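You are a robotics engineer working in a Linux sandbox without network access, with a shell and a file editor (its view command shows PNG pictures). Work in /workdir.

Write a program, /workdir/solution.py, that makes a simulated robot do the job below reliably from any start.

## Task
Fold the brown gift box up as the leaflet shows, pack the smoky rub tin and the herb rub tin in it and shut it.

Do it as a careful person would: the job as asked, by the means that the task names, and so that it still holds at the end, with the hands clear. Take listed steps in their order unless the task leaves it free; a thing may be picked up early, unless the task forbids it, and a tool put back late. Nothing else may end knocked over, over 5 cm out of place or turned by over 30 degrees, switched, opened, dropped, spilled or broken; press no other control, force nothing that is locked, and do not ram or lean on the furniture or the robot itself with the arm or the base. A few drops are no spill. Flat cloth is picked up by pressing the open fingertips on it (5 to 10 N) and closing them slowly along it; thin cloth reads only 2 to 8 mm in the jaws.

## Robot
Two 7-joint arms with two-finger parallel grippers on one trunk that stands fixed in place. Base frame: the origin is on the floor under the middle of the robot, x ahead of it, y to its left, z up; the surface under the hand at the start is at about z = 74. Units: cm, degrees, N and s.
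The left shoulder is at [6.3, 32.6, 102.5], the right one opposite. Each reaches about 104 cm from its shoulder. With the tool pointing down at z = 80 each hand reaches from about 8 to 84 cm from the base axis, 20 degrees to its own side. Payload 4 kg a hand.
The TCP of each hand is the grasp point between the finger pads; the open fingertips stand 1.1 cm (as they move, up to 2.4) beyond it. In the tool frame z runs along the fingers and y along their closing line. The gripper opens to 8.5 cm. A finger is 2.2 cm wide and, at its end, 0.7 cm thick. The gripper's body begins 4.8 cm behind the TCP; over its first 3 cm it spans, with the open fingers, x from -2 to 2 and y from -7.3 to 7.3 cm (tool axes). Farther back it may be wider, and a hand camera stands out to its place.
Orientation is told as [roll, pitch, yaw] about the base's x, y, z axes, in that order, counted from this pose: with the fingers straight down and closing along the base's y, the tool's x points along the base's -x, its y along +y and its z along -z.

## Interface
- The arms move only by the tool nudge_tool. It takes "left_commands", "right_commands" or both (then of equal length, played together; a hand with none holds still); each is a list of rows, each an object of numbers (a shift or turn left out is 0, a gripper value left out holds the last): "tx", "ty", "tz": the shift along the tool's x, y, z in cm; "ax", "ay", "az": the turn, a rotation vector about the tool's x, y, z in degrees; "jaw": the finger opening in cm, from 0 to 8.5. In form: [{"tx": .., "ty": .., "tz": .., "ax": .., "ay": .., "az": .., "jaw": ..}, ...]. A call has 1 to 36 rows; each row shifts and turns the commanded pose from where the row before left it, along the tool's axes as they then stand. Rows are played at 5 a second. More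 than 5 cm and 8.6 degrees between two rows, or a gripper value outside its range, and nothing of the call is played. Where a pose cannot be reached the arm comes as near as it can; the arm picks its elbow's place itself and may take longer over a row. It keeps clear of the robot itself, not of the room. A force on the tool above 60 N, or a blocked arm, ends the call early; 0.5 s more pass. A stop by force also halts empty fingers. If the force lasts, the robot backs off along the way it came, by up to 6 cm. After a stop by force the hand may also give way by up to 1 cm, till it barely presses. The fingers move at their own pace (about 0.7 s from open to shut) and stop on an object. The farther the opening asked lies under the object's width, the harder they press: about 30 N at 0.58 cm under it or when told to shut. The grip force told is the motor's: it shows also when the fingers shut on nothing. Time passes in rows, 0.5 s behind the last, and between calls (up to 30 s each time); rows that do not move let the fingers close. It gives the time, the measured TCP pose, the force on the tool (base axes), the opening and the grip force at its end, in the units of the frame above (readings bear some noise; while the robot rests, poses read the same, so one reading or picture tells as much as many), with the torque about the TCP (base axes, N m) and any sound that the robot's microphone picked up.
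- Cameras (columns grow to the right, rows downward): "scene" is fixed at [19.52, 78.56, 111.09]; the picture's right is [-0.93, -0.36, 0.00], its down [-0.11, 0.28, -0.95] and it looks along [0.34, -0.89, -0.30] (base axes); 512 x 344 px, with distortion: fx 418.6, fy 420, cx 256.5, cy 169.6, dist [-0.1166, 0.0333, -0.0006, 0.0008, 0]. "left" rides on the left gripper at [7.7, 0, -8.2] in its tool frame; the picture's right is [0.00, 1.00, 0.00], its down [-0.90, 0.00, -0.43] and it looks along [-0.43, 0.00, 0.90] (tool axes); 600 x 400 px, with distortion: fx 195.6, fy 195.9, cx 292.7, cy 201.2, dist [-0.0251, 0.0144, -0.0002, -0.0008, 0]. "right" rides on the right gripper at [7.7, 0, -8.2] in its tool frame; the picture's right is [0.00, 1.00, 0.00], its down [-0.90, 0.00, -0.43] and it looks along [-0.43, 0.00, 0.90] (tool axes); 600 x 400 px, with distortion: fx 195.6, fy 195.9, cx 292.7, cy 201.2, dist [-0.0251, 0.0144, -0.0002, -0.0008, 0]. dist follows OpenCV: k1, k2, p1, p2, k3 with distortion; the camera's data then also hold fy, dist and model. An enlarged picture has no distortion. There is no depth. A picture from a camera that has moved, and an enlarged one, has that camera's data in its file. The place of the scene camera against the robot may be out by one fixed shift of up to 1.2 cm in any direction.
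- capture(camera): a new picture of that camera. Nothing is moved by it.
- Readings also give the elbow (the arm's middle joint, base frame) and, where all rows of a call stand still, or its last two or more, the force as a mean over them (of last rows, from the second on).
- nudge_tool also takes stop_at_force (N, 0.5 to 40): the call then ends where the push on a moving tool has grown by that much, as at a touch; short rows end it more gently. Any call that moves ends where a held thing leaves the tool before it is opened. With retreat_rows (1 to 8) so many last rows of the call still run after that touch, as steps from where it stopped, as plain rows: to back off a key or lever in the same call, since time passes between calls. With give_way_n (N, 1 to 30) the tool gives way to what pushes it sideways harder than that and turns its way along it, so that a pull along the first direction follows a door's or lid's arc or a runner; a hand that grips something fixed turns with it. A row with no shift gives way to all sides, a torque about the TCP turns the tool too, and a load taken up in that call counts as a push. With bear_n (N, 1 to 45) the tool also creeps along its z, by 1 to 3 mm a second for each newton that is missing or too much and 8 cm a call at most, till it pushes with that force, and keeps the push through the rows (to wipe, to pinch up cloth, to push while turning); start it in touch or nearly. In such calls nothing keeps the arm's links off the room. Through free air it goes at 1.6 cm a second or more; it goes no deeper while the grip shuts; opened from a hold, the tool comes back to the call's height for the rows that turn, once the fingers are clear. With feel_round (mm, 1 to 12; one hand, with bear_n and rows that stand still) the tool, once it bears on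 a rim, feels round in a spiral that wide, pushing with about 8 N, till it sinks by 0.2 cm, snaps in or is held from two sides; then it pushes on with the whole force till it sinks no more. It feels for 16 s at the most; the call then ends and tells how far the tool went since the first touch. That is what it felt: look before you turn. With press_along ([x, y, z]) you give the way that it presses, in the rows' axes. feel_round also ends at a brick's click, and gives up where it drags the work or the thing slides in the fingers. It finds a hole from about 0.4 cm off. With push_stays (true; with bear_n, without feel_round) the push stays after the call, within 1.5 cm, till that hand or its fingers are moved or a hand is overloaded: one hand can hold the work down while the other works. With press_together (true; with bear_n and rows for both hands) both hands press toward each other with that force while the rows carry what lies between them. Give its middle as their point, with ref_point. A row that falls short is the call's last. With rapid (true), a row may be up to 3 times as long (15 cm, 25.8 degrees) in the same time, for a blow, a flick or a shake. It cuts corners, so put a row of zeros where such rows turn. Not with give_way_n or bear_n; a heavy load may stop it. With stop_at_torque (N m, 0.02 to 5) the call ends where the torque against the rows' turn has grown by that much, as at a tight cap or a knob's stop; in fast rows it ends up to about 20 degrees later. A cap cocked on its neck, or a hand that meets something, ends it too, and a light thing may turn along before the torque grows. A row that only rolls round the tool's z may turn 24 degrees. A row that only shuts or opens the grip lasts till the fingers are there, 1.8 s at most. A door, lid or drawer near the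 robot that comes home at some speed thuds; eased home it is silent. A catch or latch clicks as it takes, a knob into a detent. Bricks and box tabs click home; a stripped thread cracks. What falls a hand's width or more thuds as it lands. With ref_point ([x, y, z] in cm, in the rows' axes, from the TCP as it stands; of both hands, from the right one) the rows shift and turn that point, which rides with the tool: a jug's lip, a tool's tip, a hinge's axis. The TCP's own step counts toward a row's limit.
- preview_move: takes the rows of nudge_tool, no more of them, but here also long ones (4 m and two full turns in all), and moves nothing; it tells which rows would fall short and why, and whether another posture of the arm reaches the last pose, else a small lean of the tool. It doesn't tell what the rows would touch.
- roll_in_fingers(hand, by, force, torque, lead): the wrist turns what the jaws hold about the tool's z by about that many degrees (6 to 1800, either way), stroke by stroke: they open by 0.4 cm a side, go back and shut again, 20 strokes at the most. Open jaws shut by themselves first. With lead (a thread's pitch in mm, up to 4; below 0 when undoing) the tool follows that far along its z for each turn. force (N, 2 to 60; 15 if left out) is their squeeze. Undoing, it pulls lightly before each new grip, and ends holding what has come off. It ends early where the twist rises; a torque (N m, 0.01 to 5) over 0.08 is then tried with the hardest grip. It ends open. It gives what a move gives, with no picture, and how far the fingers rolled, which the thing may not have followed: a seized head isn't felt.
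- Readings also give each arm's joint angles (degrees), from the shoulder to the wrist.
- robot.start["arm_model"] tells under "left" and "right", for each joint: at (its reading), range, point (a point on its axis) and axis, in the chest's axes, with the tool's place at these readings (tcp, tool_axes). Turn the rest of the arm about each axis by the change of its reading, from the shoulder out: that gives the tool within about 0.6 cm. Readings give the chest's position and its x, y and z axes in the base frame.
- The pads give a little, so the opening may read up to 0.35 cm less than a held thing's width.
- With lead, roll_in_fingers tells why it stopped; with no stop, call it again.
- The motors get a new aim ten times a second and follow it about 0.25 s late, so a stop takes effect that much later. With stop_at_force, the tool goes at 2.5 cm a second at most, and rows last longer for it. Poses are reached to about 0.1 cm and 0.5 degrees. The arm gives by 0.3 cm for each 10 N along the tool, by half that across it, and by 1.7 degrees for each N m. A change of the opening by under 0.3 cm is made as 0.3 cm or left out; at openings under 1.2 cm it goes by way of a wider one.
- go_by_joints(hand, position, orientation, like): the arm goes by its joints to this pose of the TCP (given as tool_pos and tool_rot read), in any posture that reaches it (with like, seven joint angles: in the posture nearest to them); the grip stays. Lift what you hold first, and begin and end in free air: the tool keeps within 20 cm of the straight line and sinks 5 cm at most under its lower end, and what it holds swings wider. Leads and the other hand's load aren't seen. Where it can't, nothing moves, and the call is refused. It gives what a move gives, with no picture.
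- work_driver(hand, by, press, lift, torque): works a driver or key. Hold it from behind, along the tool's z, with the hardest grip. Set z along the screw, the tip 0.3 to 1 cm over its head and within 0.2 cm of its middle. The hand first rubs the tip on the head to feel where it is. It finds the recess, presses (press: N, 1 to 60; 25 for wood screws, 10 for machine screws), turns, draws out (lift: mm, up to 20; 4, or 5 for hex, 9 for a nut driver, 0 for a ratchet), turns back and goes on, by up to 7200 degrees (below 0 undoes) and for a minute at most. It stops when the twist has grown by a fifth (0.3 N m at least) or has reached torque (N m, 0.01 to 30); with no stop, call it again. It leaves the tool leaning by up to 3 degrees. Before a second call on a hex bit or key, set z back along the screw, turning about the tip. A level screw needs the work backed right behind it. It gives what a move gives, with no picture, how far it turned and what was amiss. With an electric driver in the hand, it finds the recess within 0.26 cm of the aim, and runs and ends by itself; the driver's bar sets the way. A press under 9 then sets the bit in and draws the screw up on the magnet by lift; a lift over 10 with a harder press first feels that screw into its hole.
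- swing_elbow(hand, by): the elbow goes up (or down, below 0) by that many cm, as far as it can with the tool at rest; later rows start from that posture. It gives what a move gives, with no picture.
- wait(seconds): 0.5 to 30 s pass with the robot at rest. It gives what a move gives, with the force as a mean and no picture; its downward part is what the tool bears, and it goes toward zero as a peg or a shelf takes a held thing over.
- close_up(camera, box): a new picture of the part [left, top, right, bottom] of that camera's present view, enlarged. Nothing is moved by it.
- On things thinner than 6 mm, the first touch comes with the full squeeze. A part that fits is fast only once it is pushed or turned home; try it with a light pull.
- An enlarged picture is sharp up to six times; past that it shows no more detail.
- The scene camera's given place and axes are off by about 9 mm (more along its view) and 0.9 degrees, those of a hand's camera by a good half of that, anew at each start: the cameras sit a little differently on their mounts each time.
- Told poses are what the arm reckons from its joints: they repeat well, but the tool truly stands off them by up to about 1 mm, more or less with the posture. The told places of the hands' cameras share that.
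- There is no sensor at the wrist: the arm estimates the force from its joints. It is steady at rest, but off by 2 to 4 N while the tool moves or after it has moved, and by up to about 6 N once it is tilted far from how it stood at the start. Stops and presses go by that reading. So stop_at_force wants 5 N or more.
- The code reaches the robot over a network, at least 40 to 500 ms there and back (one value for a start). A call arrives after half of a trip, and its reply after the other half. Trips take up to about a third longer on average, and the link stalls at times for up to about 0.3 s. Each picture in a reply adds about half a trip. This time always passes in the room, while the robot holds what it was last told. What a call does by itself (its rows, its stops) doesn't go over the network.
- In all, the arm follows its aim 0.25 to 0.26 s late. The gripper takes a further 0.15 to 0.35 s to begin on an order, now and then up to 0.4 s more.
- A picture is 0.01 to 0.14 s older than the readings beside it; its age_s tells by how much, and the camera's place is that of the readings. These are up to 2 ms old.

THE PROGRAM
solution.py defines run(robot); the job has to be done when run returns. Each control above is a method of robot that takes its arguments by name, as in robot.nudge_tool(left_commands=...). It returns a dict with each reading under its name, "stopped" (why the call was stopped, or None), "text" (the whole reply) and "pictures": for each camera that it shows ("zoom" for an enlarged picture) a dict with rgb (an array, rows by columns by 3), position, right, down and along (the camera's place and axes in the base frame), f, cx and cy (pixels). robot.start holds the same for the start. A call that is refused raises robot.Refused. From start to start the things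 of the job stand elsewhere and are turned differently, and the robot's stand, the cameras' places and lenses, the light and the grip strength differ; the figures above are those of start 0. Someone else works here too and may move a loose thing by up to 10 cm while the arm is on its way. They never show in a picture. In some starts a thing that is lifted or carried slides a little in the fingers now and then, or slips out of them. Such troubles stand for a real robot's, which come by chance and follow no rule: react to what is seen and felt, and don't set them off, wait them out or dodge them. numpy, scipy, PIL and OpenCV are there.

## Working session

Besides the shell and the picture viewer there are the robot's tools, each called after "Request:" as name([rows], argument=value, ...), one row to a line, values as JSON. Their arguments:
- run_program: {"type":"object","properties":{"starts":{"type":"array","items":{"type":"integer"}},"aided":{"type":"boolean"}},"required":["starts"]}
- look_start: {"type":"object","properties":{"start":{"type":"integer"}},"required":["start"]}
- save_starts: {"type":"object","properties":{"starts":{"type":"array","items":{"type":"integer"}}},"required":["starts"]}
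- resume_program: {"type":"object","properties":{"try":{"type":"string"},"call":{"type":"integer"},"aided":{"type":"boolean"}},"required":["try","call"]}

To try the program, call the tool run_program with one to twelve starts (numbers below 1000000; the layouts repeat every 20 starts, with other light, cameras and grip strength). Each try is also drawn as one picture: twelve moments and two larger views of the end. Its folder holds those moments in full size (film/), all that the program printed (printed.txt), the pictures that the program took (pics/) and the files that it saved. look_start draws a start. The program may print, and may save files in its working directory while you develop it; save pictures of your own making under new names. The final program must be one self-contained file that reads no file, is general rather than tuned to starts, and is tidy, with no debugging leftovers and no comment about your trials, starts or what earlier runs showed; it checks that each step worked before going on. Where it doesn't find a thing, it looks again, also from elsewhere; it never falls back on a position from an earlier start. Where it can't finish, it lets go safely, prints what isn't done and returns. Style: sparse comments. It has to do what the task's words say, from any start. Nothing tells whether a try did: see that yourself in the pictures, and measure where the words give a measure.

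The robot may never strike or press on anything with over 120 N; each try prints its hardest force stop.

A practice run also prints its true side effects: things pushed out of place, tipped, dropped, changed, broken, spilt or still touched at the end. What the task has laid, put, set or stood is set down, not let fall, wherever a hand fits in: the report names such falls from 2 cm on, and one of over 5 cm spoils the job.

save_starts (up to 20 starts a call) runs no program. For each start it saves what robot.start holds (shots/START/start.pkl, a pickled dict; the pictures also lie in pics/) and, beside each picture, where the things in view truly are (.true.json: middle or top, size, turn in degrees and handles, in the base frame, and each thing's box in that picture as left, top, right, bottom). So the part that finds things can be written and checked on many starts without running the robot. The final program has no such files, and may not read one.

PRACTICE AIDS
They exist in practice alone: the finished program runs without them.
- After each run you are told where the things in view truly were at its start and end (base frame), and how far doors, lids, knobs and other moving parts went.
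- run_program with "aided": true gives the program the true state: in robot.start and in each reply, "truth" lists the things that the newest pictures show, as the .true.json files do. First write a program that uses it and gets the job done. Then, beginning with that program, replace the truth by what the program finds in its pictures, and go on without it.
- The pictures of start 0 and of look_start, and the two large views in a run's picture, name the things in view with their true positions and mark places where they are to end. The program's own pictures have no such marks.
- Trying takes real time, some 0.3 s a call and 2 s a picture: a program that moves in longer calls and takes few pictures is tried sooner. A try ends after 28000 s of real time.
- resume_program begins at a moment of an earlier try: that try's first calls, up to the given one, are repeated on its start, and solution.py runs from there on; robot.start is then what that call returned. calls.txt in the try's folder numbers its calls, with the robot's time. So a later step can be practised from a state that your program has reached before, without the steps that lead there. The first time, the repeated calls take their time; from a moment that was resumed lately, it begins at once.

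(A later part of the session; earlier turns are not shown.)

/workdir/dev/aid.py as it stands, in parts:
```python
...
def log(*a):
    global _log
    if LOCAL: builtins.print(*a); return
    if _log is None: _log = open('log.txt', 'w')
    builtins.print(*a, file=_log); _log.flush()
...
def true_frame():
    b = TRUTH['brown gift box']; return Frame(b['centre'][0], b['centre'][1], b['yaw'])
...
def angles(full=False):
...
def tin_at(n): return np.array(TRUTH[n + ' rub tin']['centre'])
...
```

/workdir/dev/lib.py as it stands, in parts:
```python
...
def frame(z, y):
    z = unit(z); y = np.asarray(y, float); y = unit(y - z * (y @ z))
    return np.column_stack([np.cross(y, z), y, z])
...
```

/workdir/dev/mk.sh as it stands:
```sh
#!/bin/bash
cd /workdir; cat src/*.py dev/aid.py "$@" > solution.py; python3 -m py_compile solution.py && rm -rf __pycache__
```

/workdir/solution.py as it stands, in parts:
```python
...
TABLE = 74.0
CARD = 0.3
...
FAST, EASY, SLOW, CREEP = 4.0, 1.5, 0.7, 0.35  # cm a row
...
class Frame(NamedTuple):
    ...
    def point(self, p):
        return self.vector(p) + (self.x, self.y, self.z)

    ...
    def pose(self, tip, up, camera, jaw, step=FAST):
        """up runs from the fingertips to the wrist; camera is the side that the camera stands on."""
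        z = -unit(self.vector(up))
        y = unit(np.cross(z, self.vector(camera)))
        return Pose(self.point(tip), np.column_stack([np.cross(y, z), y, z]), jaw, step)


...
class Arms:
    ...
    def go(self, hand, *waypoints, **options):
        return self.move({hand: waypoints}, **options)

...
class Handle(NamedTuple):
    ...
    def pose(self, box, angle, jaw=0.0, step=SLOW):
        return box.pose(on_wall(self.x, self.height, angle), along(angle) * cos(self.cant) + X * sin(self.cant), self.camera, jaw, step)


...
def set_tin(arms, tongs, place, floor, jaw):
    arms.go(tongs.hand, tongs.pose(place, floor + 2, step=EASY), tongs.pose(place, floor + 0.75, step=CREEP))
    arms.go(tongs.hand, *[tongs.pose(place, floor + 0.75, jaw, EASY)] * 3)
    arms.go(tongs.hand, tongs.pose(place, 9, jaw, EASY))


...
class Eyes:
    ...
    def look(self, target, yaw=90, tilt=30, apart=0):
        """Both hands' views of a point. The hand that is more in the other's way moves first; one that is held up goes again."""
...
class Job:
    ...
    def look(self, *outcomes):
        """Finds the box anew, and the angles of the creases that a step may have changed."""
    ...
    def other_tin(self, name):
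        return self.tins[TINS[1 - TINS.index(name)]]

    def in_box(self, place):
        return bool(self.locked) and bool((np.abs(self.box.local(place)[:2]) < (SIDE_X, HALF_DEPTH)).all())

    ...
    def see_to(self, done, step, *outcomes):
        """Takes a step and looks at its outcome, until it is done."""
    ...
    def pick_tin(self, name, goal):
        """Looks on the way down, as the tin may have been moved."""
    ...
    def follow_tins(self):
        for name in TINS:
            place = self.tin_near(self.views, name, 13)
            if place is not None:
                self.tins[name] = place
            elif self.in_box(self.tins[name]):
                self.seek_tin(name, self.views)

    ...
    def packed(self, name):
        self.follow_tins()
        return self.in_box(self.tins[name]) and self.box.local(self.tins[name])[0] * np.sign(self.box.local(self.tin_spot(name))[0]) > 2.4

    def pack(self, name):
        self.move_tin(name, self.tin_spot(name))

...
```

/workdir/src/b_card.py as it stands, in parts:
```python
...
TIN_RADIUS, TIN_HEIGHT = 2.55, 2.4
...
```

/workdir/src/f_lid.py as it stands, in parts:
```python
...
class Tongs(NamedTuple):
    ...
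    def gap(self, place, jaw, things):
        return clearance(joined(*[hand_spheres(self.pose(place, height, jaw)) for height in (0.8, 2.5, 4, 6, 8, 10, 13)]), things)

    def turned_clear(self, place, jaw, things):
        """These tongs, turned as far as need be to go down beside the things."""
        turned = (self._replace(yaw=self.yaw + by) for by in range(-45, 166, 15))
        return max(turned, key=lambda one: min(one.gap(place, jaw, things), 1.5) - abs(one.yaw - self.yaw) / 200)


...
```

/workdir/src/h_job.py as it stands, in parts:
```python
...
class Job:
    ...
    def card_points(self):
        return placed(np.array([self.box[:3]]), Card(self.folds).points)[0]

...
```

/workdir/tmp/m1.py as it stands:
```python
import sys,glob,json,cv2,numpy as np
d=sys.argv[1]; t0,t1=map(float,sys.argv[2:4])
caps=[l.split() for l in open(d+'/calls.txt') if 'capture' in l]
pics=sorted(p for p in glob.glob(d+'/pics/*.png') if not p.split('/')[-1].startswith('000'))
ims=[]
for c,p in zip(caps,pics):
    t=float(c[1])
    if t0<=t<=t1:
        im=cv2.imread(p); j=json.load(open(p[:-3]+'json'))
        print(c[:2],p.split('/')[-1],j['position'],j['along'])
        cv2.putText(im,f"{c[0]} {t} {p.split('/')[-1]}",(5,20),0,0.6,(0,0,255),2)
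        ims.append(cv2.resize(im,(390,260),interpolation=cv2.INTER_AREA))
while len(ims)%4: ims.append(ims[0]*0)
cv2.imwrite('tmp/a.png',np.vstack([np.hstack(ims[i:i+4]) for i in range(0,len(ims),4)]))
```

View /workdir/tmp/a.png

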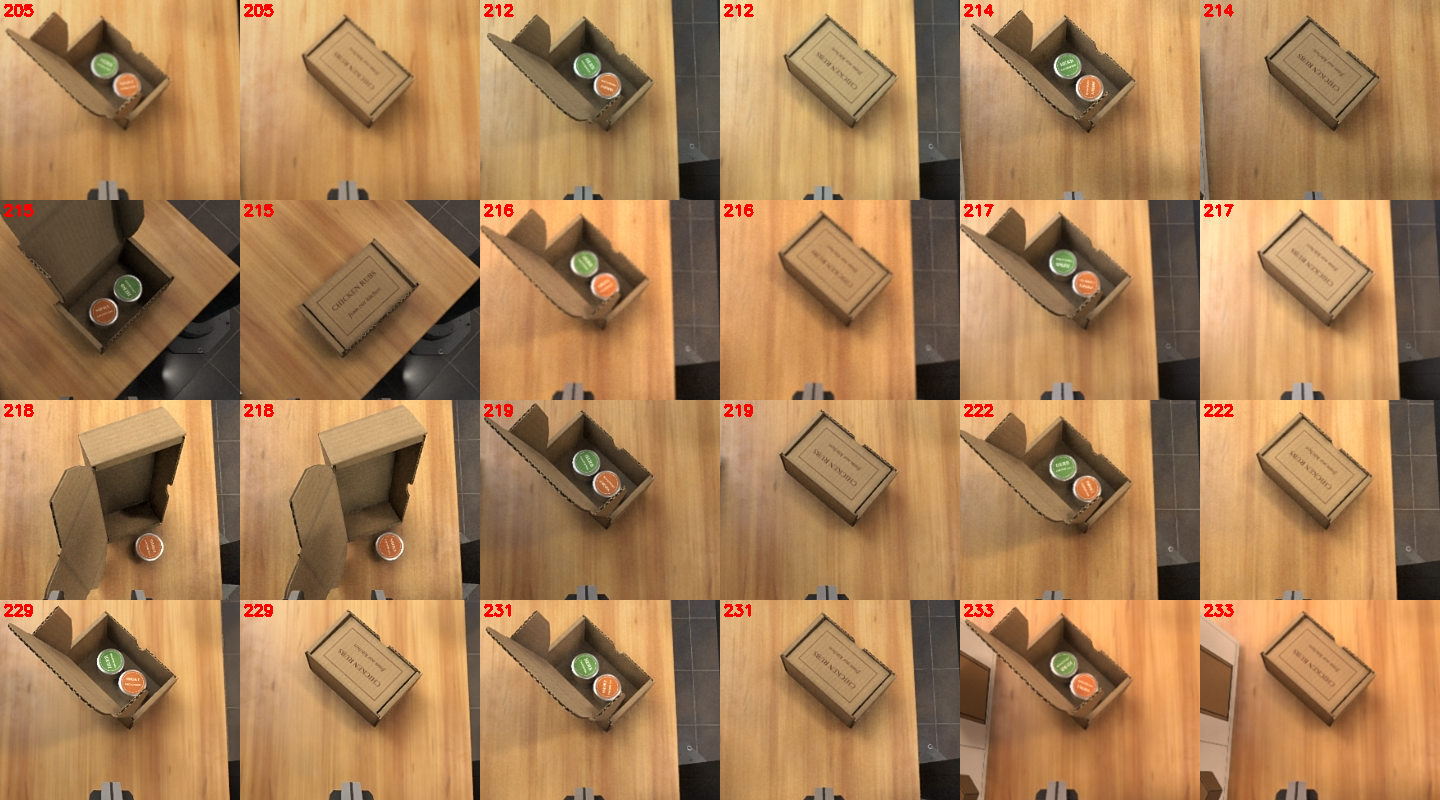

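```bash
cd /workdir && export OMP_NUM_THREADS=1 && cat > tmp/x_tins.py <<'EOF'
def plant(job, name, local):
    """dev: puts a tin at a place of the box's frame."""
    arms, goal = job.arms, job.box.point((*local, 0))
    taking, points = job.pick_tin(name, goal), job.card_points()
    raised = points[points[:, 2] > TABLE + 0.7]
    things = np.array([*raised, job.other_tin(name)]), np.r_[[CARD / 2] * len(raised), TIN_RADIUS]
    tongs = taking.turned_clear(goal, 5.7, things)
    log('PLANT', name, local, tongs, round(tongs.gap(goal, 5.7, things), 1))
    start = job.tins[name]
    arms.go(tongs.hand, taking.pose(start, 9, step=EASY), tongs.pose(goal, 9, step=2.5))
    set_tin(arms, tongs, goal, 0.4 if job.in_box(goal) else 0, 5.7)
    job.tins[name] = goal
    job.look(); job.follow_tins()
    log('  planted', np.round(true_frame().local(tin_at(name)), 1), angles())
_take_tin = take_tin
def take_tin(arms, tongs, place, jaw):
    log('  TAKE', tongs, jaw); _take_tin(arms, tongs, place, jaw)
def main(job):
    job.look(); job.follow_tins()
    log('tins', {n: np.round(job.box.local(p), 1) for n, p in job.tins.items()}, job.box)
    for name, local in (('smoky', (-11.2, -6.2)), ('herb', (11.3, -3.0)), ('smoky', (0, -8.0)), ('herb', (11.3, 0.5)), ('smoky', (-11.3, 2.0)), ('herb', (8, -8.1))):
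        plant(job, name, local)
        job.see_to(lambda: job.packed(name), lambda: job.pack(name))
        log('  packed', name, np.round(true_frame().local(tin_at(name)), 1), angles())
EOF
sh dev/mk.sh tmp/state.py tmp/x_tins.py; grep -n "def main" solution.py; tail -22 runs/047_start198/log.txt | head -5; sed -n 171,187p runs/047_start198/log.txt
```

```text
1825:def main(job): go_on(job)
1847:def main(job):
carrbylid1 825s box(45.9,-21.0,-0.1) -45 t0 R:F2,-1,6 q6=109 
droplidupwa1 828s L=-25 R:F0,1,-1 w2.95 q6=114 
== look q0.61 1cpu 835s err 0.01 0.33 0.2 
   check 0.55 0.2 0
taketuck1 846s L=-21 R:w2.47 
== look q0.60 7cpu 642s err -0.04 -0.05 -0.1 LWT=68/83 LIW=109/96 LFE=80/89 BAD
   tin smoky 2 None [35.1 15.1 75.2]
   tin herb 2 None [ 61.1 -41.1  75.2]
taketin1 658s  L:w7.99 
taketin2 660s  L:w5.09 
settin1 668s  
settin2 669s  L:w5.76 
settin3 671s  
== look q0.60 1cpu 677s err -0.01 -0.04 -0.3 
   tin herb 2 None [ 61.1 -41.1  75.2]
   tin herb 2 None [ 61.1 -41.1  75.2]
taketin1 687s  R:w8.09 
taketin2 689s  R:w5.09 
settin1 699s  
settin2 700s  R:w5.69 
settin3 702s  
== look q0.62 1cpu 708s err -0.02 -0.04 -0.3 
```

Request:
resume_program(try="047_start198", call=260, aided=true)

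```text
start 198: the program ran to its end; ended at 969 s after 218 calls; force stops 0; side effects: none; picture: runs/050_start198/film.png
truly, at the start (base frame, cm): brown gift box middle [51.1, -3.8, 74.1], turned -89.0 degrees; smoky rub tin middle [37.5, 8.0, 75.2], turned 98.0 degrees; brown gift box inside top [51.5, -3.8, 74.3], turned -89.0 degrees; herb rub tin middle [50.5, -41.3, 75.2], turned -24.0 degrees; brown gift box left wall top middle [50.9, 10.4, 74.1], turned to -0.0 degrees (shut 90.0, open 0.0); brown gift box left inner wall middle [50.8, 13.4, 74.1], turned to -0.0 degrees (shut 90.0, open 0.0); brown gift box left outer wall middle [50.9, 7.3, 74.1], turned to -0.0 degrees (shut 90.0, open 0.0); brown gift box left back ear middle [58.7, 6.6, 74.1], turned to 0.0 degrees (shut 90.0, open 0.0); brown gift box left front ear middle [43.2, 6.3, 74.1], turned to -0.0 degrees (shut 90.0, open 0.0); brown gift box left lid wing middle [66.6, 5.6, 74.1], turned to 0.0 degrees (shut 90.0, open 0.0); brown gift box back wall middle [59.0, -3.7, 74.1], turned to -0.0 degrees (shut 90.0, open 0.0); brown gift box front wall middle [43.2, -3.9, 74.1], turned to 0.0 degrees (shut 90.0, open 0.0); brown gift box lid middle [66.7, -3.5, 74.1], turned to -0.0 degrees (shut 90.0, open 0.0); brown gift box right inner wall middle [51.4, -21.0, 74.1], turned to -0.0 degrees (shut 90.0, open 0.0); brown gift box right wall top middle [51.3, -18.0, 74.1], turned to -0.0 degrees (shut 90.0, open 0.0); brown gift box tuck flap middle [74.1, -3.4, 74.1], turned to -0.0 degrees (shut 90.0, open 0.0)
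truly, at the end (base frame, cm): brown gift box middle [50.8, -11.9, 74.1], turned -84.0 degrees; smoky rub tin middle [49.3, -9.7, 75.5], turned 107.0 degrees; brown gift box inside top [51.2, -11.9, 74.3], turned -84.0 degrees; herb rub tin middle [51.4, -14.6, 75.5], turned -20.0 degrees; brown gift box left lid wing middle [57.9, -1.9, 83.8], turned to 0.2 degrees (shut 90.0, open 0.0); brown gift box right lid wing middle [59.9, -20.2, 83.7], turned to -0.9 degrees (shut 90.0, open 0.0); brown gift box tuck flap middle [63.1, -10.6, 89.7], turned to 0.6 degrees (shut 90.0, open 0.0); brown gift box right wall top middle [51.7, -19.9, 79.7], turned to 82.6 degrees (shut 90.0, open 0.0); brown gift box left wall top middle [49.9, -4.0, 79.7], turned to 83.9 degrees (shut 90.0, open 0.0); brown gift box lid middle [58.9, -11.1, 83.7], turned to -34.7 degrees (shut 90.0, open 0.0); brown gift box right outer wall middle [51.7, -20.3, 76.9], turned to 89.5 degrees (shut 90.0, open 0.0); brown gift box right inner wall middle [51.6, -19.5, 77.1], turned to 96.6 degrees (shut 90.0, open 0.0); brown gift box left back ear middle [52.9, -3.7, 76.8], turned to 89.4 degrees (shut 90.0, open 0.0); brown gift box left outer wall middle [49.9, -3.6, 76.9], turned to 89.5 degrees (shut 90.0, open 0.0); brown gift box right back ear middle [54.6, -19.6, 76.8], turned to 89.4 degrees (shut 90.0, open 0.0); brown gift box left inner wall middle [50.0, -4.4, 77.1], turned to 95.3 degrees (shut 90.0, open 0.0)
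truly, parts that move: brown gift box left wall top turns from 90 (shut) to 0 (open) degrees: -0 at the start, -0 to 98.9 on the way, 83.9 at the end; brown gift box left inner wall turns from 90 (shut) to 0 (open) degrees: -0 at the start, -0 to 109.3 on the way, 95.3 at the end; brown gift box left outer wall turns from 90 (shut) to 0 (open) degrees: -0 at the start, -0 to 90.5 on the way, 89.5 at the end; brown gift box left back ear turns from 90 (shut) to 0 (open) degrees: 0 at the start, -78.8 to 159.5 on the way, 89.4 at the end; brown gift box left front ear turns from 90 (shut) to 0 (open) degrees: -0 at the start, -0.1 to 155.5 on the way, 89.4 at the end; brown gift box left lid wing turns from 90 (shut) to 0 (open) degrees: 0 at the start, 0 to 0.3 on the way, 0.2 at the end; brown gift box back wall turns from 90 (shut) to 0 (open) degrees: -0 at the start, -0 to 164.1 on the way, 89.3 at the end; brown gift box front wall turns from 90 (shut) to 0 (open) degrees: 0 at the start, 0 to 123.4 on the way, 90 at the end
```

```bash
cd /workdir; grep -v "^settin\|^taketin" runs/050_start198/log.txt | cut -c1-200
```

```text
== look q0.60 0cpu 647s err -0.06 0.03 -0.3 LWT=68/83 LIW=109/96 
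   tin smoky 2 None [35.1 15.1 75.2]
   tin herb 2 None [ 61.1 -41.1  75.2]
tins {'smoky': array([-26.9, -14.7,   2.4]), 'herb': array([28.9, 11.5,  0. ])} Frame(x=np.float64(49.62861627735424), y=np.float64(-12.044303948603197), yaw=np.float64(269.7019080634403), z=74.0, sid
  TAKE Tongs(hand='left', tilt=0, yaw=48.0) 8
PLANT smoky (-11.2, -6.2) Tongs(hand='left', tilt=0, yaw=108.0) 1.8
plan1 662s RFE=89 
== look q0.58 1cpu 673s err -0.05 -0.01 -0.3 LWT=68/83 LIW=109/96 LFE=80/89 
   tin herb 2 None [ 61.1 -41.1  75.2]
  planted [-11.3  -6.2   1.2] 
   tin herb 2 None [ 61.1 -41.1  75.2]
  TAKE Tongs(hand='left', tilt=0.0, yaw=108.0) 6.2
== look q0.61 1cpu 699s err -0.02 -0.07 -0.1 LWT=68/83 LIW=109/96 LFE=80/89 
   tin herb 2 None [ 61.1 -41.1  75.2]
  packed smoky [-3.   0.2  1.5] 
  TAKE Tongs(hand='right', tilt=0, yaw=48.0) 8
PLANT herb (11.3, -3.0) Tongs(hand='right', tilt=0, yaw=93.0) 1.5
plan1 715s  
== look q0.59 1cpu 727s err -0.01 -0.10 -0.2 LWT=68/83 LIW=109/96 LFE=80/89 
  planted [11.2 -3.1  1.2] 
   tin herb 1 [-0.  -0.3] [ 46.6 -23.3  75.2]
  TAKE Tongs(hand='right', tilt=0.0, yaw=93.0) 6.2
== look q0.60 1cpu 754s err -0.02 -0.09 -0.2 LWT=68/83 LIW=109/96 LFE=80/89 
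  packed herb [ 2.6 -0.   1.5] 
  TAKE Tongs(hand='left', tilt=0, yaw=48.0) 6.2
PLANT smoky (0, -8.0) Tongs(hand='left', tilt=0, yaw=3.0) 1.0
plan1 769s  
== look q0.58 1cpu 781s err -0.02 0.01 -0.2 LWT=68/83 LIW=109/96 LFE=80/89 
  planted [-0.  -8.1  1.2] 
  TAKE Tongs(hand='left', tilt=0.0, yaw=3.0) 6.2
== look q0.61 1cpu 809s err -0.01 -0.04 -0.2 LWT=68/83 LIW=109/96 LFE=80/89 
   tin herb 2 [0.  0.3] [ 49.8 -14.7  75.5]
  packed smoky [-3.   0.2  1.5] 
  TAKE Tongs(hand='right', tilt=0, yaw=48.0) 6.2
PLANT herb (11.3, 0.5) Tongs(hand='right', tilt=0, yaw=93.0) -0.2
plan1 823s  
== look q0.61 1cpu 834s err 0.04 -0.11 -0.0 LWT=68/83 LIW=109/96 LFE=80/89 
  planted [11.4  0.1  1.2] 
  TAKE Tongs(hand='right', tilt=0.0, yaw=93.0) 6.2
== look q0.62 1cpu 861s err 0.01 -0.07 0.1 LWT=68/83 LIW=109/96 LFE=80/89 
   tin herb 2 [-0.   0.3] [ 50.3 -14.9  75.5]
  packed herb [2.8 0.3 1.5] 
  TAKE Tongs(hand='left', tilt=0, yaw=48.0) 6.2
PLANT smoky (-11.3, 2.0) Tongs(hand='left', tilt=0, yaw=108.0) -0.4
plan1 876s  
== look q0.61 1cpu 887s err 0.01 -0.08 0.2 LWT=68/84 LIW=109/95 LFE=80/89 
   tin herb 2 [0.  0.3] [ 50.3 -15.   75.5]
  planted [-11.5   1.8   1.2] 
   tin herb 2 [0.  0.3] [ 50.3 -15.   75.5]
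  TAKE Tongs(hand='left', tilt=0.0, yaw=108.0) 6.2
== look q0.62 1cpu 914s err -0.01 -0.05 0.2 LWT=68/84 LIW=109/95 LFE=80/89 
   tin herb 2 [0.  0.3] [ 50.3 -15.   75.5]
  packed smoky [-2.9 -0.   1.5] 
  TAKE Tongs(hand='right', tilt=0, yaw=33.0) 6.2
PLANT herb (8, -8.1) Tongs(hand='right', tilt=0, yaw=-12.0) 1.8
plan1 929s  R:F2,-2,0 
== look q0.62 1cpu 942s err -0.01 -0.05 -0.3 LWT=68/84 LIW=109/95 LFE=80/89 
  planted [ 7.3 -9.   1.2] 
  TAKE Tongs(hand='right', tilt=0.0, yaw=3.0) 6.2
== look q0.63 1cpu 969s err 0.01 -0.02 0.4 LWT=68/84 LIW=109/95 LFE=80/89 
   tin herb 2 [0.  0.3] [ 51.4 -14.6  75.5]
  packed herb [2.7 0.3 1.5] 
```

```bash
cd /workdir && grep -n "box(" runs/050_start198/log.txt | cut -c1-200; tail -22 runs/050_start198/log.txt | cut -c1-160; cat src/c_eyes.py | sed -n '/def find_tin/,$p' | head -80
```

```text
6:taketin1 656s LWT=83 RWT=82 L=-34 LOW=90 ROW=90 RBE=89 LBE=89 LIW=96 RIW=97 LFE=89 BW=89 FW=90 box(49.6,-12.1,-0.1) -90 t0 L:F-1,2,-2 w7.97 R:F-1,-3,0 w3.00 
69:settin1 826s box(49.9,-12.1,-0.1) -90 t0 
109:settin1 931s box(50.5,-12.0,-0.1) -85 t0 R:F4,-1,6 
118:settin2 961s box(50.8,-11.9,-0.1) -84 t0 R:w5.76 
== look q0.62 1cpu 914s err -0.01 -0.05 0.2 LWT=68/84 LIW=109/95 LFE=80/89 
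   tin herb 2 [0.  0.3] [ 50.3 -15.   75.5]
  packed smoky [-2.9 -0.   1.5] 
  TAKE Tongs(hand='right', tilt=0, yaw=33.0) 6.2
taketin1 924s  R:F2,-2,6 w6.55 e0.7 
taketin2 926s  R:w4.99 
PLANT herb (8, -8.1) Tongs(hand='right', tilt=0, yaw=-12.0) 1.8
plan1 929s  R:F2,-2,0 
settin1 931s box(50.5,-12.0,-0.1) -85 t0 R:F4,-1,6 
settin2 932s  R:w5.71 
settin3 934s  R:F0,0,-1 
== look q0.62 1cpu 942s err -0.01 -0.05 -0.3 LWT=68/84 LIW=109/95 LFE=80/89 
  planted [ 7.3 -9.   1.2] 
  TAKE Tongs(hand='right', tilt=0.0, yaw=3.0) 6.2
taketin1 952s  R:w6.19 
taketin2 954s  R:w5.09 
settin1 960s  
settin2 961s box(50.8,-11.9,-0.1) -84 t0 R:w5.76 
settin3 963s  
== look q0.63 1cpu 969s err 0.01 -0.02 0.4 LWT=68/84 LIW=109/95 LFE=80/89 
   tin herb 2 [0.  0.3] [ 51.4 -14.6  75.5]
  packed herb [2.7 0.3 1.5] 
def find_tin(views, name, near=(50, -8), reach=(38, 62), floor=TABLE):
    found = [(*label_in(view, name, np.subtract(near, reach), np.add(near, reach), 0.2, floor + TIN_HEIGHT), view) for view in views]
    score, place, view = max(found, key=lambda one: one[0])
    return label_in(view, name, place[:2] - 0.6, place[:2] + 0.6, 0.08, place[2])[1] if score > 0.09 else None


def adjoining(seed, mask):
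    """The part of a mask that is joined to the seed by more than a thin link."""
    return ndimage.binary_propagation(seed, mask=ndimage.binary_opening(mask | seed, iterations=3)) & mask


class Bench:
    """A map of the table: how far each place is from its edge, and from what stands on it or is far out and not seen to be bare."""
    LOW, HIGH, STEP = (5, -80), (110, 70), 0.5

    def __init__(self, views, box):
        points = grid(self.LOW, self.HIGH, self.STEP, TABLE)
        local = (points - box.point((0, 0, 0))) @ turn(Z, box.yaw)
        blank = np.any([within(outline, local.reshape(-1, 3)) for _, outline in PANELS.values()], 0).reshape(points.shape[:2])
        blank = ndimage.binary_dilation(blank, iterations=3)
        near, ayes, noes = ndimage.binary_dilation(blank, iterations=8) & ~blank, 0, 0
        for view in views:
            seen, warmth, redness, rgb = from_above(view, points, view.warmth, view.redness, view.rgb)
            if (seen & near).sum() > 100:
                wood = seen & (warmth > 0.5 * np.percentile(warmth[seen & near], 70)) & (redness > 0.05)
                wood = adjoining(blank, wood)
                ayes, noes = ayes + wood, noes + (seen & ~wood & (rgb.max(2) < 245))
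        cells = np.argwhere(adjoining(blank, (ayes >= 2) & (ayes > noes) & ~blank))[:, ::-1].astype(np.int32)
        top = cv2.fillConvexPoly(np.zeros(blank.shape, np.uint8), cv2.convexHull(cells), 1) > 0
        unknown = (top | (points[..., 0] > 58)) & (ayes <= noes) & ~blank
        standing = ndimage.binary_dilation(ndimage.binary_opening(unknown, iterations=8), iterations=8, mask=unknown)
        self.points = points
        self.inside = (ndimage.distance_transform_edt(np.pad(top, 1))[1:-1, 1:-1] - ndimage.distance_transform_edt(~top)) * self.STEP
        self.clear = ndimage.distance_transform_edt(~(standing | (points[..., 0] < 14))) * self.STEP

    def at(self, field, points):
        cells = np.round((np.asarray(points)[..., :2] - self.LOW) / self.STEP).astype(int)
        return field[np.clip(cells[..., 0], 0, field.shape[0] - 1), np.clip(cells[..., 1], 0, field.shape[1] - 1)]
```

```bash
cd /workdir && cat src/d_moves.py src/e_sides.py; grep -n "capture" runs/048_start211/calls.txt | awk '{printf "%s:%s ", $1, $2}'; echo;  grep -n "capture" runs/049_start231/calls.txt | awk '{printf "%s:%s ", $1, $2}'
```

```text
def along(angle, end=FRONT):
    """Up a front or back wall that is folded by this angle."""
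    return np.array([0, end * cos(angle), sin(angle)])


def inward(angle, end=FRONT):
    return np.array([0, -end * sin(angle), cos(angle)])


def on_wall(x, height, angle, off=0.0, end=FRONT):
    return np.array([x, end * HALF_DEPTH, CARD / 2]) + along(angle, end) * height + inward(angle, end) * off


def lean(x=0.0, y=0.0):
    return unit([math.tan(math.radians(x)), math.tan(math.radians(y)), 1])


def touching(box, point, normal, up, camera, step, jaw=0.0, card=CARD / 2):
    """The pose in which the fingertips just touch a panel through this point."""
    pose, normal = box.pose(point, up, camera, jaw, step), unit(box.vector(normal))
    corner = np.abs(normal @ pose.R[:, :2]) @ (1.1, PAD + jaw / 2)
    return pose.but(normal * (card + corner))


class Handle(NamedTuple):
    """Where a hand clamps the front wall, which serves as the blank's handle."""
    hand: str
    camera: np.ndarray
    x: float = 0.0
    height: float = 1.8
    cant: float = 0.0

    def pose(self, box, angle, jaw=0.0, step=SLOW):
        return box.pose(on_wall(self.x, self.height, angle), along(angle) * cos(self.cant) + X * sin(self.cant), self.camera, jaw, step)


def edge_pusher(box, handle, angle, into, z=0.0, step=CREEP):
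    """The outer finger's pad against the front wall's edge."""
    pad = on_wall(handle.x, WALL, angle) + (0, into, z - CARD / 2)
    return box.pose(pad - along(-6) * 2, inward(-6), handle.camera, 4.0, step)


def anchor(box, handle, bearing, camera, z, step=FAST):
    """Shut fingers on the floor, leaning away."""
    away = np.array([sin(bearing), cos(bearing), 0])
    return touching(box, (handle.x / 5, 2.6, CARD / 2 + z), Z, Z * cos(33) + away * sin(33), np.cross(away, Z) * camera, step)


def lift_front_wall(arms, box, handle, bearing, side):
    """One hand holds the floor down; the other pushes on the flat wall's edge, so that friction lifts it, and clamps it."""
    hand, other = handle.hand, OTHER[handle.hand]
    holder = lambda z, step: anchor(box, handle, bearing, side, z, step)
    pusher = lambda *args: edge_pusher(box, handle, *args)
    arms.move({other: [holder(0.4, EASY), holder(-1.9, CREEP)], hand: [pusher(0, -1.2, 0.6, EASY), pusher(0, -1.2, -0.05)]})
    arms.go(hand, pusher(0, 0.2, -0.2), pusher(0, 1.6, -0.2))
    arms.go(hand, pusher(4, 1.6, 0, 0.1), *[pusher(angle, 1.6, 0, SLOW) for angle in (12, 20, 28, 34)],
            pusher(20, 0.8, 0, SLOW), pusher(0, -0.5, 0, SLOW))
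    # The wall now stands a little open, so that its edge comes to lie well up the pad.
    arms.go(hand, pusher(7, 1.5, -0.65), *[pusher(angle, 1.5, -0.65, SLOW) for angle in range(15, 48, 8)])
    arms.go(hand, pusher(60, 1.2, -1.6), handle.pose(box, 84, 3.7, CREEP).but(box.vector((0, 1.7, 0.6))))
    arms.go(hand, *[handle.pose(box, 84, 0, CREEP)] * 4)
    arms.go(other, holder(1, EASY), holder(1, FAST).backed(12))


def overfold(arms, box, handle):
    """Card springs back by half, so the wall is folded far past upright."""
    arms.go(handle.hand, *[handle.pose(box, angle) for angle in range(95, 136, 8)],
            *[handle.pose(box, angle, step=EASY) for angle in range(122, 69, -13)])


def carry(arms, handle, frames, angle):
    arms.go(handle.hand, *[handle.pose(frame, angle + 2, step=0.9).but(Z * 0.8) for frame in frames], handle.pose(frames[-1], angle - 2))


def over_handle(box, handle, angle):
    return handle.pose(box, max(angle, 76), 4.0)._replace(tip=box.point(on_wall(handle.x, handle.height + 1.2, angle) - Z * 1.2)).backed(6)


def take_handle(arms, box, handle, angle):
    arms.go(handle.hand, over_handle(box, handle, angle).backed(-6, step=EASY))
    arms.go(handle.hand, *[handle.pose(box, max(angle, 76))] * 4)


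def drop_handle(arms, box, handle, angle=72):
    open_jaws = handle.pose(box, angle, 3.0, EASY)
    arms.go(handle.hand, handle.pose(box, angle), open_jaws, open_jaws)
    arms.go(handle.hand, open_jaws.backed(7))


def lid_grip(box, x, wall, lid, step=SLOW, jaw=0.0, depth=2.1):
    """Jaws over the tuck and on the lid; both angles are taken from the table."""
    return box.pose(on_wall(x, WALL, wall, end=BACK) + along(lid, BACK) * (LID - depth), along(lid, BACK), -X, jaw, step)


def lid_reach(box):
    return box.pose((3, 18.25, 7.9), along(18, BACK), -X, 8.0, EASY).backed(1.4)


def clamp_flat_lid(arms, box, handle, height):
    """The handle tips the blank, so that the other hand's jaws get round the lid, which stands this far off the table."""
    hand, other = handle.hand, OTHER[handle.hand]
    reach = lid_reach(box.of(other)).but(Z * height)
    offer = lambda angle, lift: handle.pose(box, angle, step=EASY).but(Z * lift)
    arms.travel(other, reach.backed(12, step=FAST))
    arms.go(hand, offer(55, 2), offer(40, 4), offer(28, 5))
    arms.go(other, reach)
    arms.go(other, *[reach.backed(-1.4, jaw=0.0)] * 3)
    arms.move({hand: [offer(45, 3), offer(65, 1), offer(80, 0)], other: [lid_grip(box.of(other), 3, 38, 45)]})


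def clamp_raised_lid(arms, box, handle, wall, lid):
    hand, reach = OTHER[handle.hand], lid_grip(box.of(OTHER[handle.hand]), 3, wall, lid, EASY, 7.0)
    arms.travel(hand, reach.backed(11, step=FAST), 22)
    arms.go(hand, reach.backed(0.7))
    arms.go(hand, *[reach.but(jaw=0.0)] * 3)


def bear_down(arms, hand, pose):
    """Presses down from a pose with a bounded force, and gives the crease time to set."""
    press = 0
    for _ in range(9):
        press += np.clip((36 - arms.force(hand)[2]) / 16, -0.4, 0.45)
        arms.go(hand, *[pose.but(-Z * press)] * 2)
    arms.wait(14)


def fold_back_wall(arms, box, handle, wall, lid):
    """The lid serves as the rod that pushes the back wall far over. Its ears meet the side flaps and give way only slowly."""
    hand, other = handle.hand, OTHER[handle.hand]
    crank = lambda *args: lid_grip(box.of(other), 3, *args)
    if lid > wall - 10:
        # Lid and wall are drawn straight to get their crease past its dead point.
        arms.go(other, crank(50, 60), crank(65, 75), crank(80, 88), crank(67, 67).backed(1.3), crank(62, 47).backed(1.3),
                crank(62, 28), crank(78, 40))
    arms.move({other: [crank(95, 55), crank(115, 74), crank(135, 92)], hand: [handle.pose(box, 60)]})
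    arms.go(other, crank(150, 96), crank(162, 96, CREEP))
    bear_down(arms, other, crank(163, 96, CREEP))
    arms.move({other: [crank(140, 98), crank(120, 95), crank(100, 85), crank(90, 70)], hand: [handle.pose(box, 60)] * 8 + [handle.pose(box, 75)]})
    free = crank(90, 70, EASY, 3.0)
    arms.go(other, free, free)
    arms.go(other, free.backed(9))


def side_holder(hand):
    """The handle that leans away from the side at which this hand works."""
    return Handle(OTHER[hand], -X, -2.6, 2.2, -28)


def press_handle(arms, box, handle, *angles):
    arms.go(handle.hand, *[handle.pose(box, angle).but(-Z * 0.5) for angle in angles])


def fold_ear(arms, hand, box, end):
    """The back ears stand bent outward by the overfold, and their wall gives way to the push. Returns False if the ear is caught."""
    start, last, give = (-45, 163, 8) if end == BACK else (0, 158, 0)

    def finger(angle, step=EASY, gap=0.0):
        wall = 90 + give * min(0, cos(angle))
        point = on_wall(EAR_X + 3.6 * cos(angle), 1.5, wall, 3.6 * sin(angle), end)
        normal = X * sin(angle) - inward(wall, end) * cos(angle)
        slants = ((54, 45, 45, 30), (19, 19, 5, -15), (25, 35, 35, 35)) if end == BACK else ((45, 45, 45, 30), (-6, -6, -2, 5), (35,) * 4)
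        x, y, roll = (np.interp(angle, (-40, 0, 60, 150), slant) for slant in slants)
        return touching(box, point + normal * gap, normal, lean(x, y), turn(lean(x, y), roll * box.side) @ -Y, step)

    first, way = finger(start).but(box.vector(Y * end * 2.4)), [*range(start, last - 5, 20), last]
    arms.travel(hand, first.backed(9, step=FAST), 10)
    arms.go(hand, first)
    if not arms.go(hand, *[finger(angle, SLOW) for angle in way if angle < 70], stop_at_force=12):
        arms.go(hand, arms.aim[hand].backed(8, step=EASY))
        return False
    arms.go(hand, *[finger(angle, SLOW) for angle in way if angle >= 70])
    arms.wait(8)
    arms.go(hand, *[finger(angle) for angle in range(last - 20, 60, -20)], finger(70, gap=1.0), finger(70, FAST, 1.0).backed(8))
    return True


def wedge(box, x, z, step=FAST):
    return box.pose((x, -1.0, z), lean(56, -8), -X, 0, step)


def raise_side(arms, hand, box, handle, rigid, y=-1.0):
    """The handle tips the blank so that the fingers get under the side flap, which they then lift.
    The front wall leans out meanwhile, or the flap would jam under its ear."""
    def finger(reach, angle, tilt, roll=0, step=EASY):
        point = (SIDE_X + reach * cos(angle), y, CARD / 2 + reach * sin(angle))
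        up = lean(tilt, -14)
        return touching(box, point, (sin(angle), 0, -cos(angle)), up, turn(up, -roll) @ -X, step)

    front = 85 if rigid else 78
    level = handle.pose(box, front)
    M, pivot = turn(box.vector(Y) * box.side, -11), box.point((-SIDE_X, 0, 0))
    tipped = level._replace(tip=pivot + M @ (level.tip - pivot) + Z * 0.2, R=M @ level.R)
    arms.travel(hand, wedge(box, 24, 8), 12)
    arms.move({handle.hand: [level, tipped], hand: [wedge(box, 22.5, 1.25, EASY)]})
    arms.go(hand, wedge(box, 17.8, 1.25, SLOW))
    press_handle(arms, box, handle, front)
    arms.go(hand, finger(9.2, 22, 56), finger(8.8, 40, 56), finger(6, 55, 56), finger(4.5, 72, 52))
    press_handle(arms, box, handle, 90)
    arms.go(hand, finger(4.5, 92, 45, 0, SLOW), finger(4.5, 88, 45, 45), finger(4.5, 88, 45, 90), finger(8.5, 91, 40, 90))


def rolling(box, angle, step=SLOW, y=-1.0):
    """One finger keeps the outer wall up while the other one holds the inner wall at this angle to it."""
    strip, reach, tilt = min(85, angle * 0.78), np.interp(angle, [90, 145], [3.4, 4.3]), np.interp(angle, [0, 90, 160], [35, 25, 0])
    hinge = np.array([SIDE_X - 0.69 * sin(strip), y, 5.66 + 0.69 * cos(strip)])
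    normal, across = np.array([cos(angle), 0, sin(angle)]), np.array([cos(tilt), 0, -sin(tilt)])
    point = hinge + reach * np.array([-sin(angle), 0, cos(angle)]) + normal * CARD / 2 + across * PAD * (across @ normal > 0)
    jaw = (SIDE_X + CARD / 2 + 0.1 - point[0]) / cos(tilt) if angle >= 90 else np.interp(angle, [0, 90], [2, 4.9])
    up = np.array([sin(tilt), 0, cos(tilt)]) * cos(14) - Y * sin(14)
    return box.pose(point + across * jaw / 2, up, np.cross(up, across), jaw, step)


def catch_side(arms, hand, box):
    """A side that has sprung back half rolled is stood up again by one finger, while the other one passes over it."""
    def jaws(x, z, step=SLOW):
        up, across = np.array([sin(48), 0, cos(48)]) * cos(14) - Y * sin(14), np.array([cos(48), 0, -sin(48)])
        return box.pose(np.array([x, -1.0, z]) - across * 2.75, up, np.cross(up, across), 5.5, step)

    arms.travel(hand, jaws(18.5, 3.4, FAST).backed(8), 14)
    arms.go(hand, jaws(18.5, 3.4, EASY), jaws(12, 3.4), jaws(SIDE_X + 0.4, 3.8))


def roll_inner_wall(arms, hand, box, start):
    arms.go(hand, rolling(box, start, EASY), *[rolling(box, angle) for angle in range(start, 91, 15)])
    arms.go(hand, *[rolling(box, angle, CREEP) for angle in range(100, 151, 10)])


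def lock_inner_wall(arms, hand, box):
    """The jaws rise as they close, which eases the tab over the floor; then they draw it down into its slot."""
    def jaws(z, jaw, step):
        return box.pose((8.0, -1.0, z), lean(0, -14), Y, jaw, step)

    near, arms.heard = rolling(box, 158, CREEP), ''
    arms.go(hand, near, near)
    arms.go(hand, jaws(2.4, 0.55, 0.2), jaws(3.3, 0.55, 0.15))
    for depth in (0.0, -0.6):
        arms.go(hand, jaws(depth, 0.55, CREEP))
        if 'click' in arms.heard:
            break
    arms.go(hand, jaws(1.6, 0.55, CREEP), *[jaws(1.6, 3, EASY)] * 2)
    arms.go(hand, jaws(1.6, 3, EASY).backed(8))
    return 'click' in arms.heard
3:3:16.3 4:4:17.1 7:7:26.6 8:8:27.5 12:12:43.6 14:14:46.0 25:25:67.3 26:26:68.2 31:31:81.8 32:32:82.6 45:45:117.1 46:46:117.9 51:51:137.5 52:52:138.3 72:72:206.5 73:73:207.3 77:77:220.6 78:78:221.4 109:109:311.2 110:110:312.0 114:114:328.3 115:115:329.0 124:124:350.5 125:125:351.2 129:129:365.0 130:130:365.7 156:156:450.3 157:157:451.0 161:161:467.3 162:162:468.1 189:189:561.9 190:190:562.7 194:194:579.0 195:195:579.7 221:221:652.7 222:222:653.5 226:226:673.1 227:227:673.8 252:252:744.0 253:253:744.9 257:257:758.4 259:259:760.8 274:274:789.9 275:275:790.6 279:279:798.9 281:281:801.2 290:290:817.1 291:291:818.0 295:295:827.1 297:297:829.6 312:312:858.1 313:313:858.9 316:316:867.9 317:317:868.9 331:331:921.6 332:332:922.4 335:335:932.7 336:336:933.5 349:349:972.4 350:350:973.1 354:354:985.5 355:355:986.3 363:363:1011.4 364:364:1012.2 368:368:1022.4 369:369:1023.1 379:379:1055.6 380:380:1056.6 399:399:1119.3 400:400:1120.2 
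5:5:18.0 6:6:18.4 9:9:26.8 10:10:27.3 14:14:43.5 16:16:45.3 27:27:62.8 28:28:63.2 33:33:75.4 34:34:75.8 47:47:106.8 48:48:107.3 53:53:125.7 54:54:126.1 74:74:190.9 75:75:191.3 79:79:203.9 80:80:204.3 111:111:287.1 112:112:287.5 116:116:303.4 117:117:303.8 126:126:323.1 127:127:323.6 131:131:336.1 132:132:336.5 158:158:413.0 159:159:413.4 163:163:428.0 164:164:428.4 192:192:517.6 193:193:518.0 197:197:532.1 198:198:532.5 224:224:597.1 225:225:597.5 229:229:616.3 230:230:616.7 256:256:680.4 257:257:680.9 261:261:695.1 263:263:696.9 278:278:721.4 279:279:721.9 283:283:729.4 285:285:731.4 300:300:756.4 301:301:756.8 304:304:765.1 305:305:765.5 319:319:815.0 320:320:815.4 323:323:824.3 324:324:824.7 337:337:860.5 338:338:861.0 342:342:872.0 343:343:872.4 351:351:894.9 352:352:895.3 356:356:904.3 357:357:904.8 367:367:934.4 368:368:934.8 385:385:988.2 386:386:988.7 
```

```bash
cd /workdir && export OMP_NUM_THREADS=1 && python3 tmp/m1.py runs/049_start231 60 130; sed -n 30,56p runs/049_start231/calls.txt; ls runs/ | grep -E "start(11|31|51|71|91|111|131|151|171|191)$"
```

```text
['27', '62.8'] 036_left.png [44.96, 15.33, 110.92] [0.0003, -0.0796, -0.9969]
['28', '63.2'] 037_right.png [45.0, -16.59, 110.85] [0.0004, 0.0733, -0.9973]
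['33', '75.4'] 044_left.png [30.74, -5.4, 87.62] [0.1057, 0.4301, -0.8966]
['34', '75.8'] 045_right.png [53.47, 3.47, 86.51] [-0.6458, -0.1112, -0.7553]
['47', '106.8'] 062_left.png [44.91, 15.27, 110.89] [-0.0007, -0.0786, -0.997]
['48', '107.3'] 063_right.png [44.96, -16.61, 110.75] [0.002, 0.0767, -0.997]
['53', '125.7'] 070_left.png [31.95, -5.16, 87.7] [0.1158, 0.4243, -0.8981]
['54', '126.1'] 071_right.png [49.08, -9.24, 86.47] [-0.3389, 0.5562, -0.7588]
30 68.0 s nudge_tool
31 71.3 s nudge_tool
32 75.1 s nudge_tool
33 75.4 s capture
34 75.8 s capture
35 78.6 s nudge_tool
36 81.2 s nudge_tool
37 86.0 s nudge_tool
38 90.0 s nudge_tool
39 92.1 s nudge_tool
40 94.7 s nudge_tool
41 96.4 s nudge_tool
42 97.4 s nudge_tool
43 100.2 s nudge_tool
44 102.1 s nudge_tool
45 104.4 s nudge_tool
46 106.5 s nudge_tool
47 106.8 s capture
48 107.3 s capture
49 113.1 s nudge_tool
50 115.3 s nudge_tool
51 118.7 s nudge_tool
52 125.4 s nudge_tool
53 125.7 s capture
54 126.1 s capture
55 128.9 s nudge_tool
56 131.9 s nudge_tool
016_start11
040_start171
```

View /workdir/tmp/a.png

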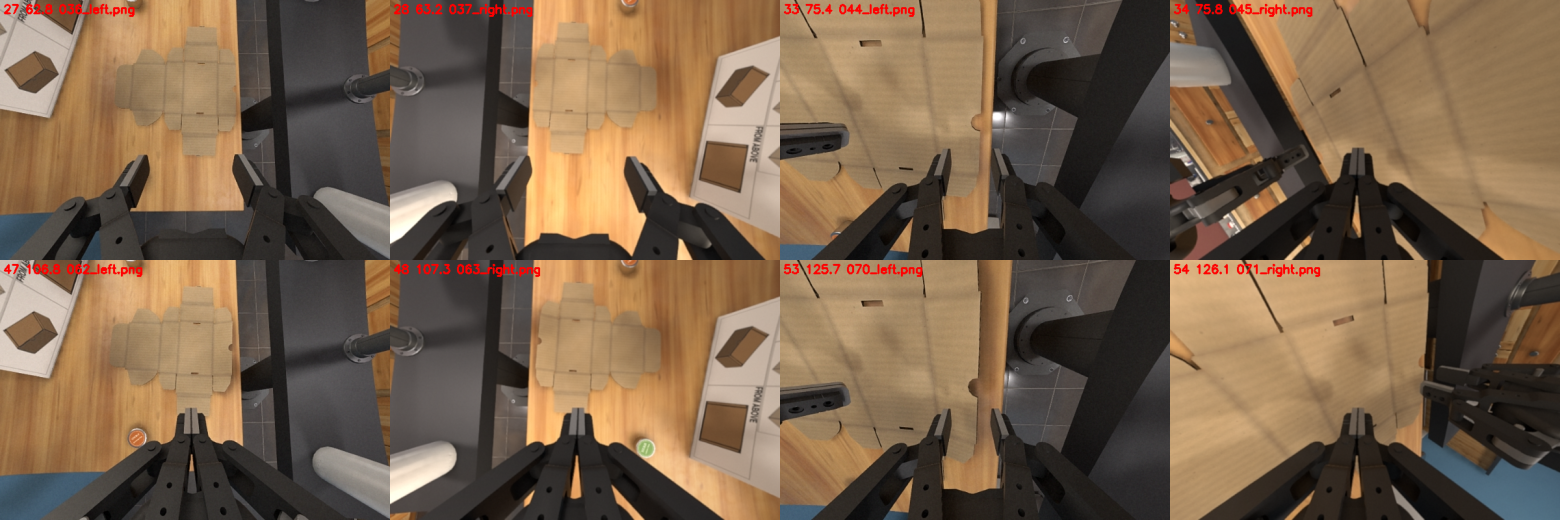

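```bash
cd /workdir && head -40 runs/040_start171/log.txt | cut -c1-220; echo; head -30 runs/016_start11/log.txt | cut -c1-220; echo; grep -h "liftfronwall" runs/047_start198/log.txt runs/047_start193/log.txt | cut -c1-200
```

```text
== survey 6 24s err -0.02 0.04 0.2 
   errors [ 0.47  0.3   0.35 -0.29 -0.17  0.43] [-0.41  0.39  0.48  0.08 -0.41  0.17]
   plan left 1 30 -1 [ 44   4 192] [ 48  -2 270] [ 46 -21 315] right
taketin1 44s box(41.8,-0.5,-0.1) -92 t0 L:F-2,0,0 w8.04 R:F-1,1,1 w8.52 
taketin2 46s  L:w5.00 
settin1 50s  
settin2 51s  L:w8.00 
settin3 53s  
== look q0.71 0cpu 61s err 0.00 0.04 0.2 
   tin smoky 2 None [59.  25.  75.2]
   tin herb 2 None [ 62.5 -29.   75.2]
   check 0.64 0.0 0
liftfronwall1 77s  L:w4.00 R:F-6,-7,34 w0.00 e1.6 
liftfronwall2 80s  L:F-34,4,13 w4.52 e2.4 R:e1.6 
liftfronwall3 84s  L:F1,1,1 w4.00 R:e1.6 
liftfronwall4 88s FW=38 box(42.5,-0.3,-0.1) -93 t0 L:F-17,5,7 w4.28 e1.1 R:F2,-4,28 e1.7 
liftfronwall5 90s FW=15 box(43.2,-0.4,-0.1) -93 t0 L:F0,1,1 w4.00 R:e1.8 
liftfronwall6 93s  L:w0.00 R:e1.8 
liftfronwall7 94s box(42.7,-0.4,0.0) -93 t0 R:F0,0,2 
PRINT Trying again: the card is not in the left hand
== look q0.70 1cpu 105s err 0.08 -0.01 0.1 
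   plan left 1 15 1 [ 44   4 192] [ 48  -2 270] [ 46 -21 315] right
   tin herb 2 [0.3 1. ] [ 62.5 -29.   75.2]
   check 0.61 0.0 0
liftfronwall8 126s FW=5 L:w4.04 R:F-7,-7,34 e1.6 
liftfronwall9 129s FW=10 box(43.0,-0.4,-0.1) -93 t0 L:F-16,2,11 w4.28 e0.9 R:e1.6 
  STOP stopped in row 4 (left hand): the held thing left the tool; the commanded pose is now the 
liftfronwall10 134s FW=7 box(43.5,-0.4,-0.1) -93 t0 L:F2,1,3 w4.08 R:F2,-4,30 e1.7 
liftfronwall11 138s FW=51 L:F-4,1,0 R:e1.7 
liftfronwall12 140s FW=72 R:e1.7 
liftfronwall13 143s FW=82 L:F6,0,0 w0.28 e0.8 R:e1.7 
liftfronwall14 145s box(43.1,-0.4,-0.1) -93 t0 L:F0,0,3 R:F-1,0,2 
   swing right True [  22   61    1   41  -22  103 -130] [-22  13 -24  97   6  71  86] stand_aside
carr1 168s FW=70 box(44.4,3.9,-0.1) -168 t0 
over1 174s  
drophand1 176s FW=65 L:w3.00 
drophand2 177s  
== look q0.67 1cpu 185s err 0.09 -0.02 -0.1 
   check 0.66 0.0 0
takehand1 200s  L:w4.00 

start 1798327233.1948736
above 5.5 [42.83, -0.54, 77.35] [-0.2, 0.0, -0.1] [14.9, 54.1, -45.3, 95.5, 47.4, 51.6, 100.2] [0.4, 0.5, 2.3] [-0.3, 0.04, -0.05]  box[41.8, -0.5, 74.1] -92.0 tilt0
press 6.9 [42.83, -0.53, 75.35] [0.0, -0.2, 0.0] [15.8, 55.7, -43.6, 96.2, 49.3, 49.0, 98.8] [-1.4, -1.8, 14.8] [-0.12, 0.24, 0.01]  box[41.8, -0.5, 74.1] -92.0 tilt0
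turned 9.5 [42.9, -0.39, 75.14] [0.2, -0.1, -44.6] [21.3, 52.1, -33.1, 96.3, 39.0, 43.3, 62.0] [-0.3, 1.4, 10.3] [-0.1, -0.01, 0.34]  box[41.8, -0.4, 74.1] -92.0 tilt0
moved 11.5 [39.03, -5.11, 75.26] [1.2, 0.0, -44.9] [18.5, 46.9, -32.2, 109.6, 42.9, 34.8, 56.5] [3.1, 5.1, 11.7] [0.13, -0.12, -0.01]  box[39.9, -2.9, 74.1] -91.0 tilt0
STOPPED stopped in row 3 (right hand): the held thing left the tool; the comma
up 12.6 [38.76, -5.53, 78.31] [0.1, -0.1, -44.9] [16.1, 44.0, -35.8, 108.7, 39.2, 40.2, 59.7] [0.1, 0.0, 0.7] [-0.02, -0.06, 0.0]  box[39.8, -3.0, 74.2] -91.0 tilt0
-90 14.3 [38.84, -5.56, 87.33] [-0.1, -0.2, -90.2] [18.7, 31.9, -30.8, 103.8, 20.8, 50.1, 30.6] [-0.1, 1.1, 0.6] [-0.3, -0.07, -0.08]  box[39.8, -3.0, 74.2] -91.0 tilt0
-135 16.1 [38.8, -5.53, 87.41] [-0.3, 0.0, -135.2] [26.5, 29.5, -18.7, 104.3, 11.9, 48.2, -6.1] [0.6, 0.7, 0.9] [-0.19, 0.05, -0.24]  box[39.8, -3.0, 74.2] -91.0 tilt0
-180 17.9 [38.8, -5.54, 87.39] [-0.1, 0.1, 179.8] [35.2, 28.1, -6.4, 104.8, 4.0, 47.2, -43.7] [-0.4, 1.0, 1.6] [-0.19, -0.19, 0.05]  box[39.8, -3.0, 74.2] -91.0 tilt0
-225 19.7 [38.79, -5.55, 87.41] [0.0, 0.0, 134.8] [43.8, 27.8, 5.8, 105.0, -3.7, 47.4, -81.4] [0.5, 1.5, 0.9] [-0.14, 0.02, -0.11]  box[39.8, -3.0, 74.2] -91.0 tilt0
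-270 21.6 [38.75, -5.53, 87.4] [-0.2, -0.2, 89.9] [52.5, 28.1, 17.9, 105.6, -11.3, 47.7, -119.0] [0.8, 1.3, 0.1] [-0.34, 0.04, -0.09]  box[39.8, -3.0, 74.2] -91.0 tilt0
end 1798327273.6926794 40.49780631065369

liftfronwall1 112s  L:w4.01 R:F-8,-7,27 w0.00 e1.6 
liftfronwall2 115s box(51.5,-3.7,-0.1) -89 t0 L:F-15,5,9 w4.32 e1.0 R:F-2,-3,23 e1.6 
liftfronwall3 121s FW=5 L:F1,1,2 w4.08 R:e1.7 
liftfronwall4 124s FW=48 box(51.8,-3.7,-0.1) -90 t0 L:F-9,1,2 w4.20 R:e1.7 
liftfronwall5 126s FW=72 R:e1.7 
liftfronwall6 129s FW=82 L:F7,0,-2 w0.31 e0.6 R:e1.7 
liftfronwall7 130s box(51.3,-3.6,-0.1) -89 t0 R:F2,0,-1 q6=112 
liftfronwall1 109s  L:w3.96 R:F-6,-8,38 w0.00 e1.6 
liftfronwall2 112s  L:F-6,21,10 w4.37 e1.4 R:e1.6 
liftfronwall3 118s FW=8 L:F-2,-2,2 w4.01 R:e1.6 
liftfronwall4 122s FW=61 L:F-2,6,2 R:e1.6 
liftfronwall5 124s FW=81 R:e1.6 
liftfronwall6 126s FW=84 L:w0.29 R:e1.6 
liftfronwall7 129s box(37.9,0.0,0.0) -161 t0 L:F-4,0,5 R:F2,-1,-1 
```

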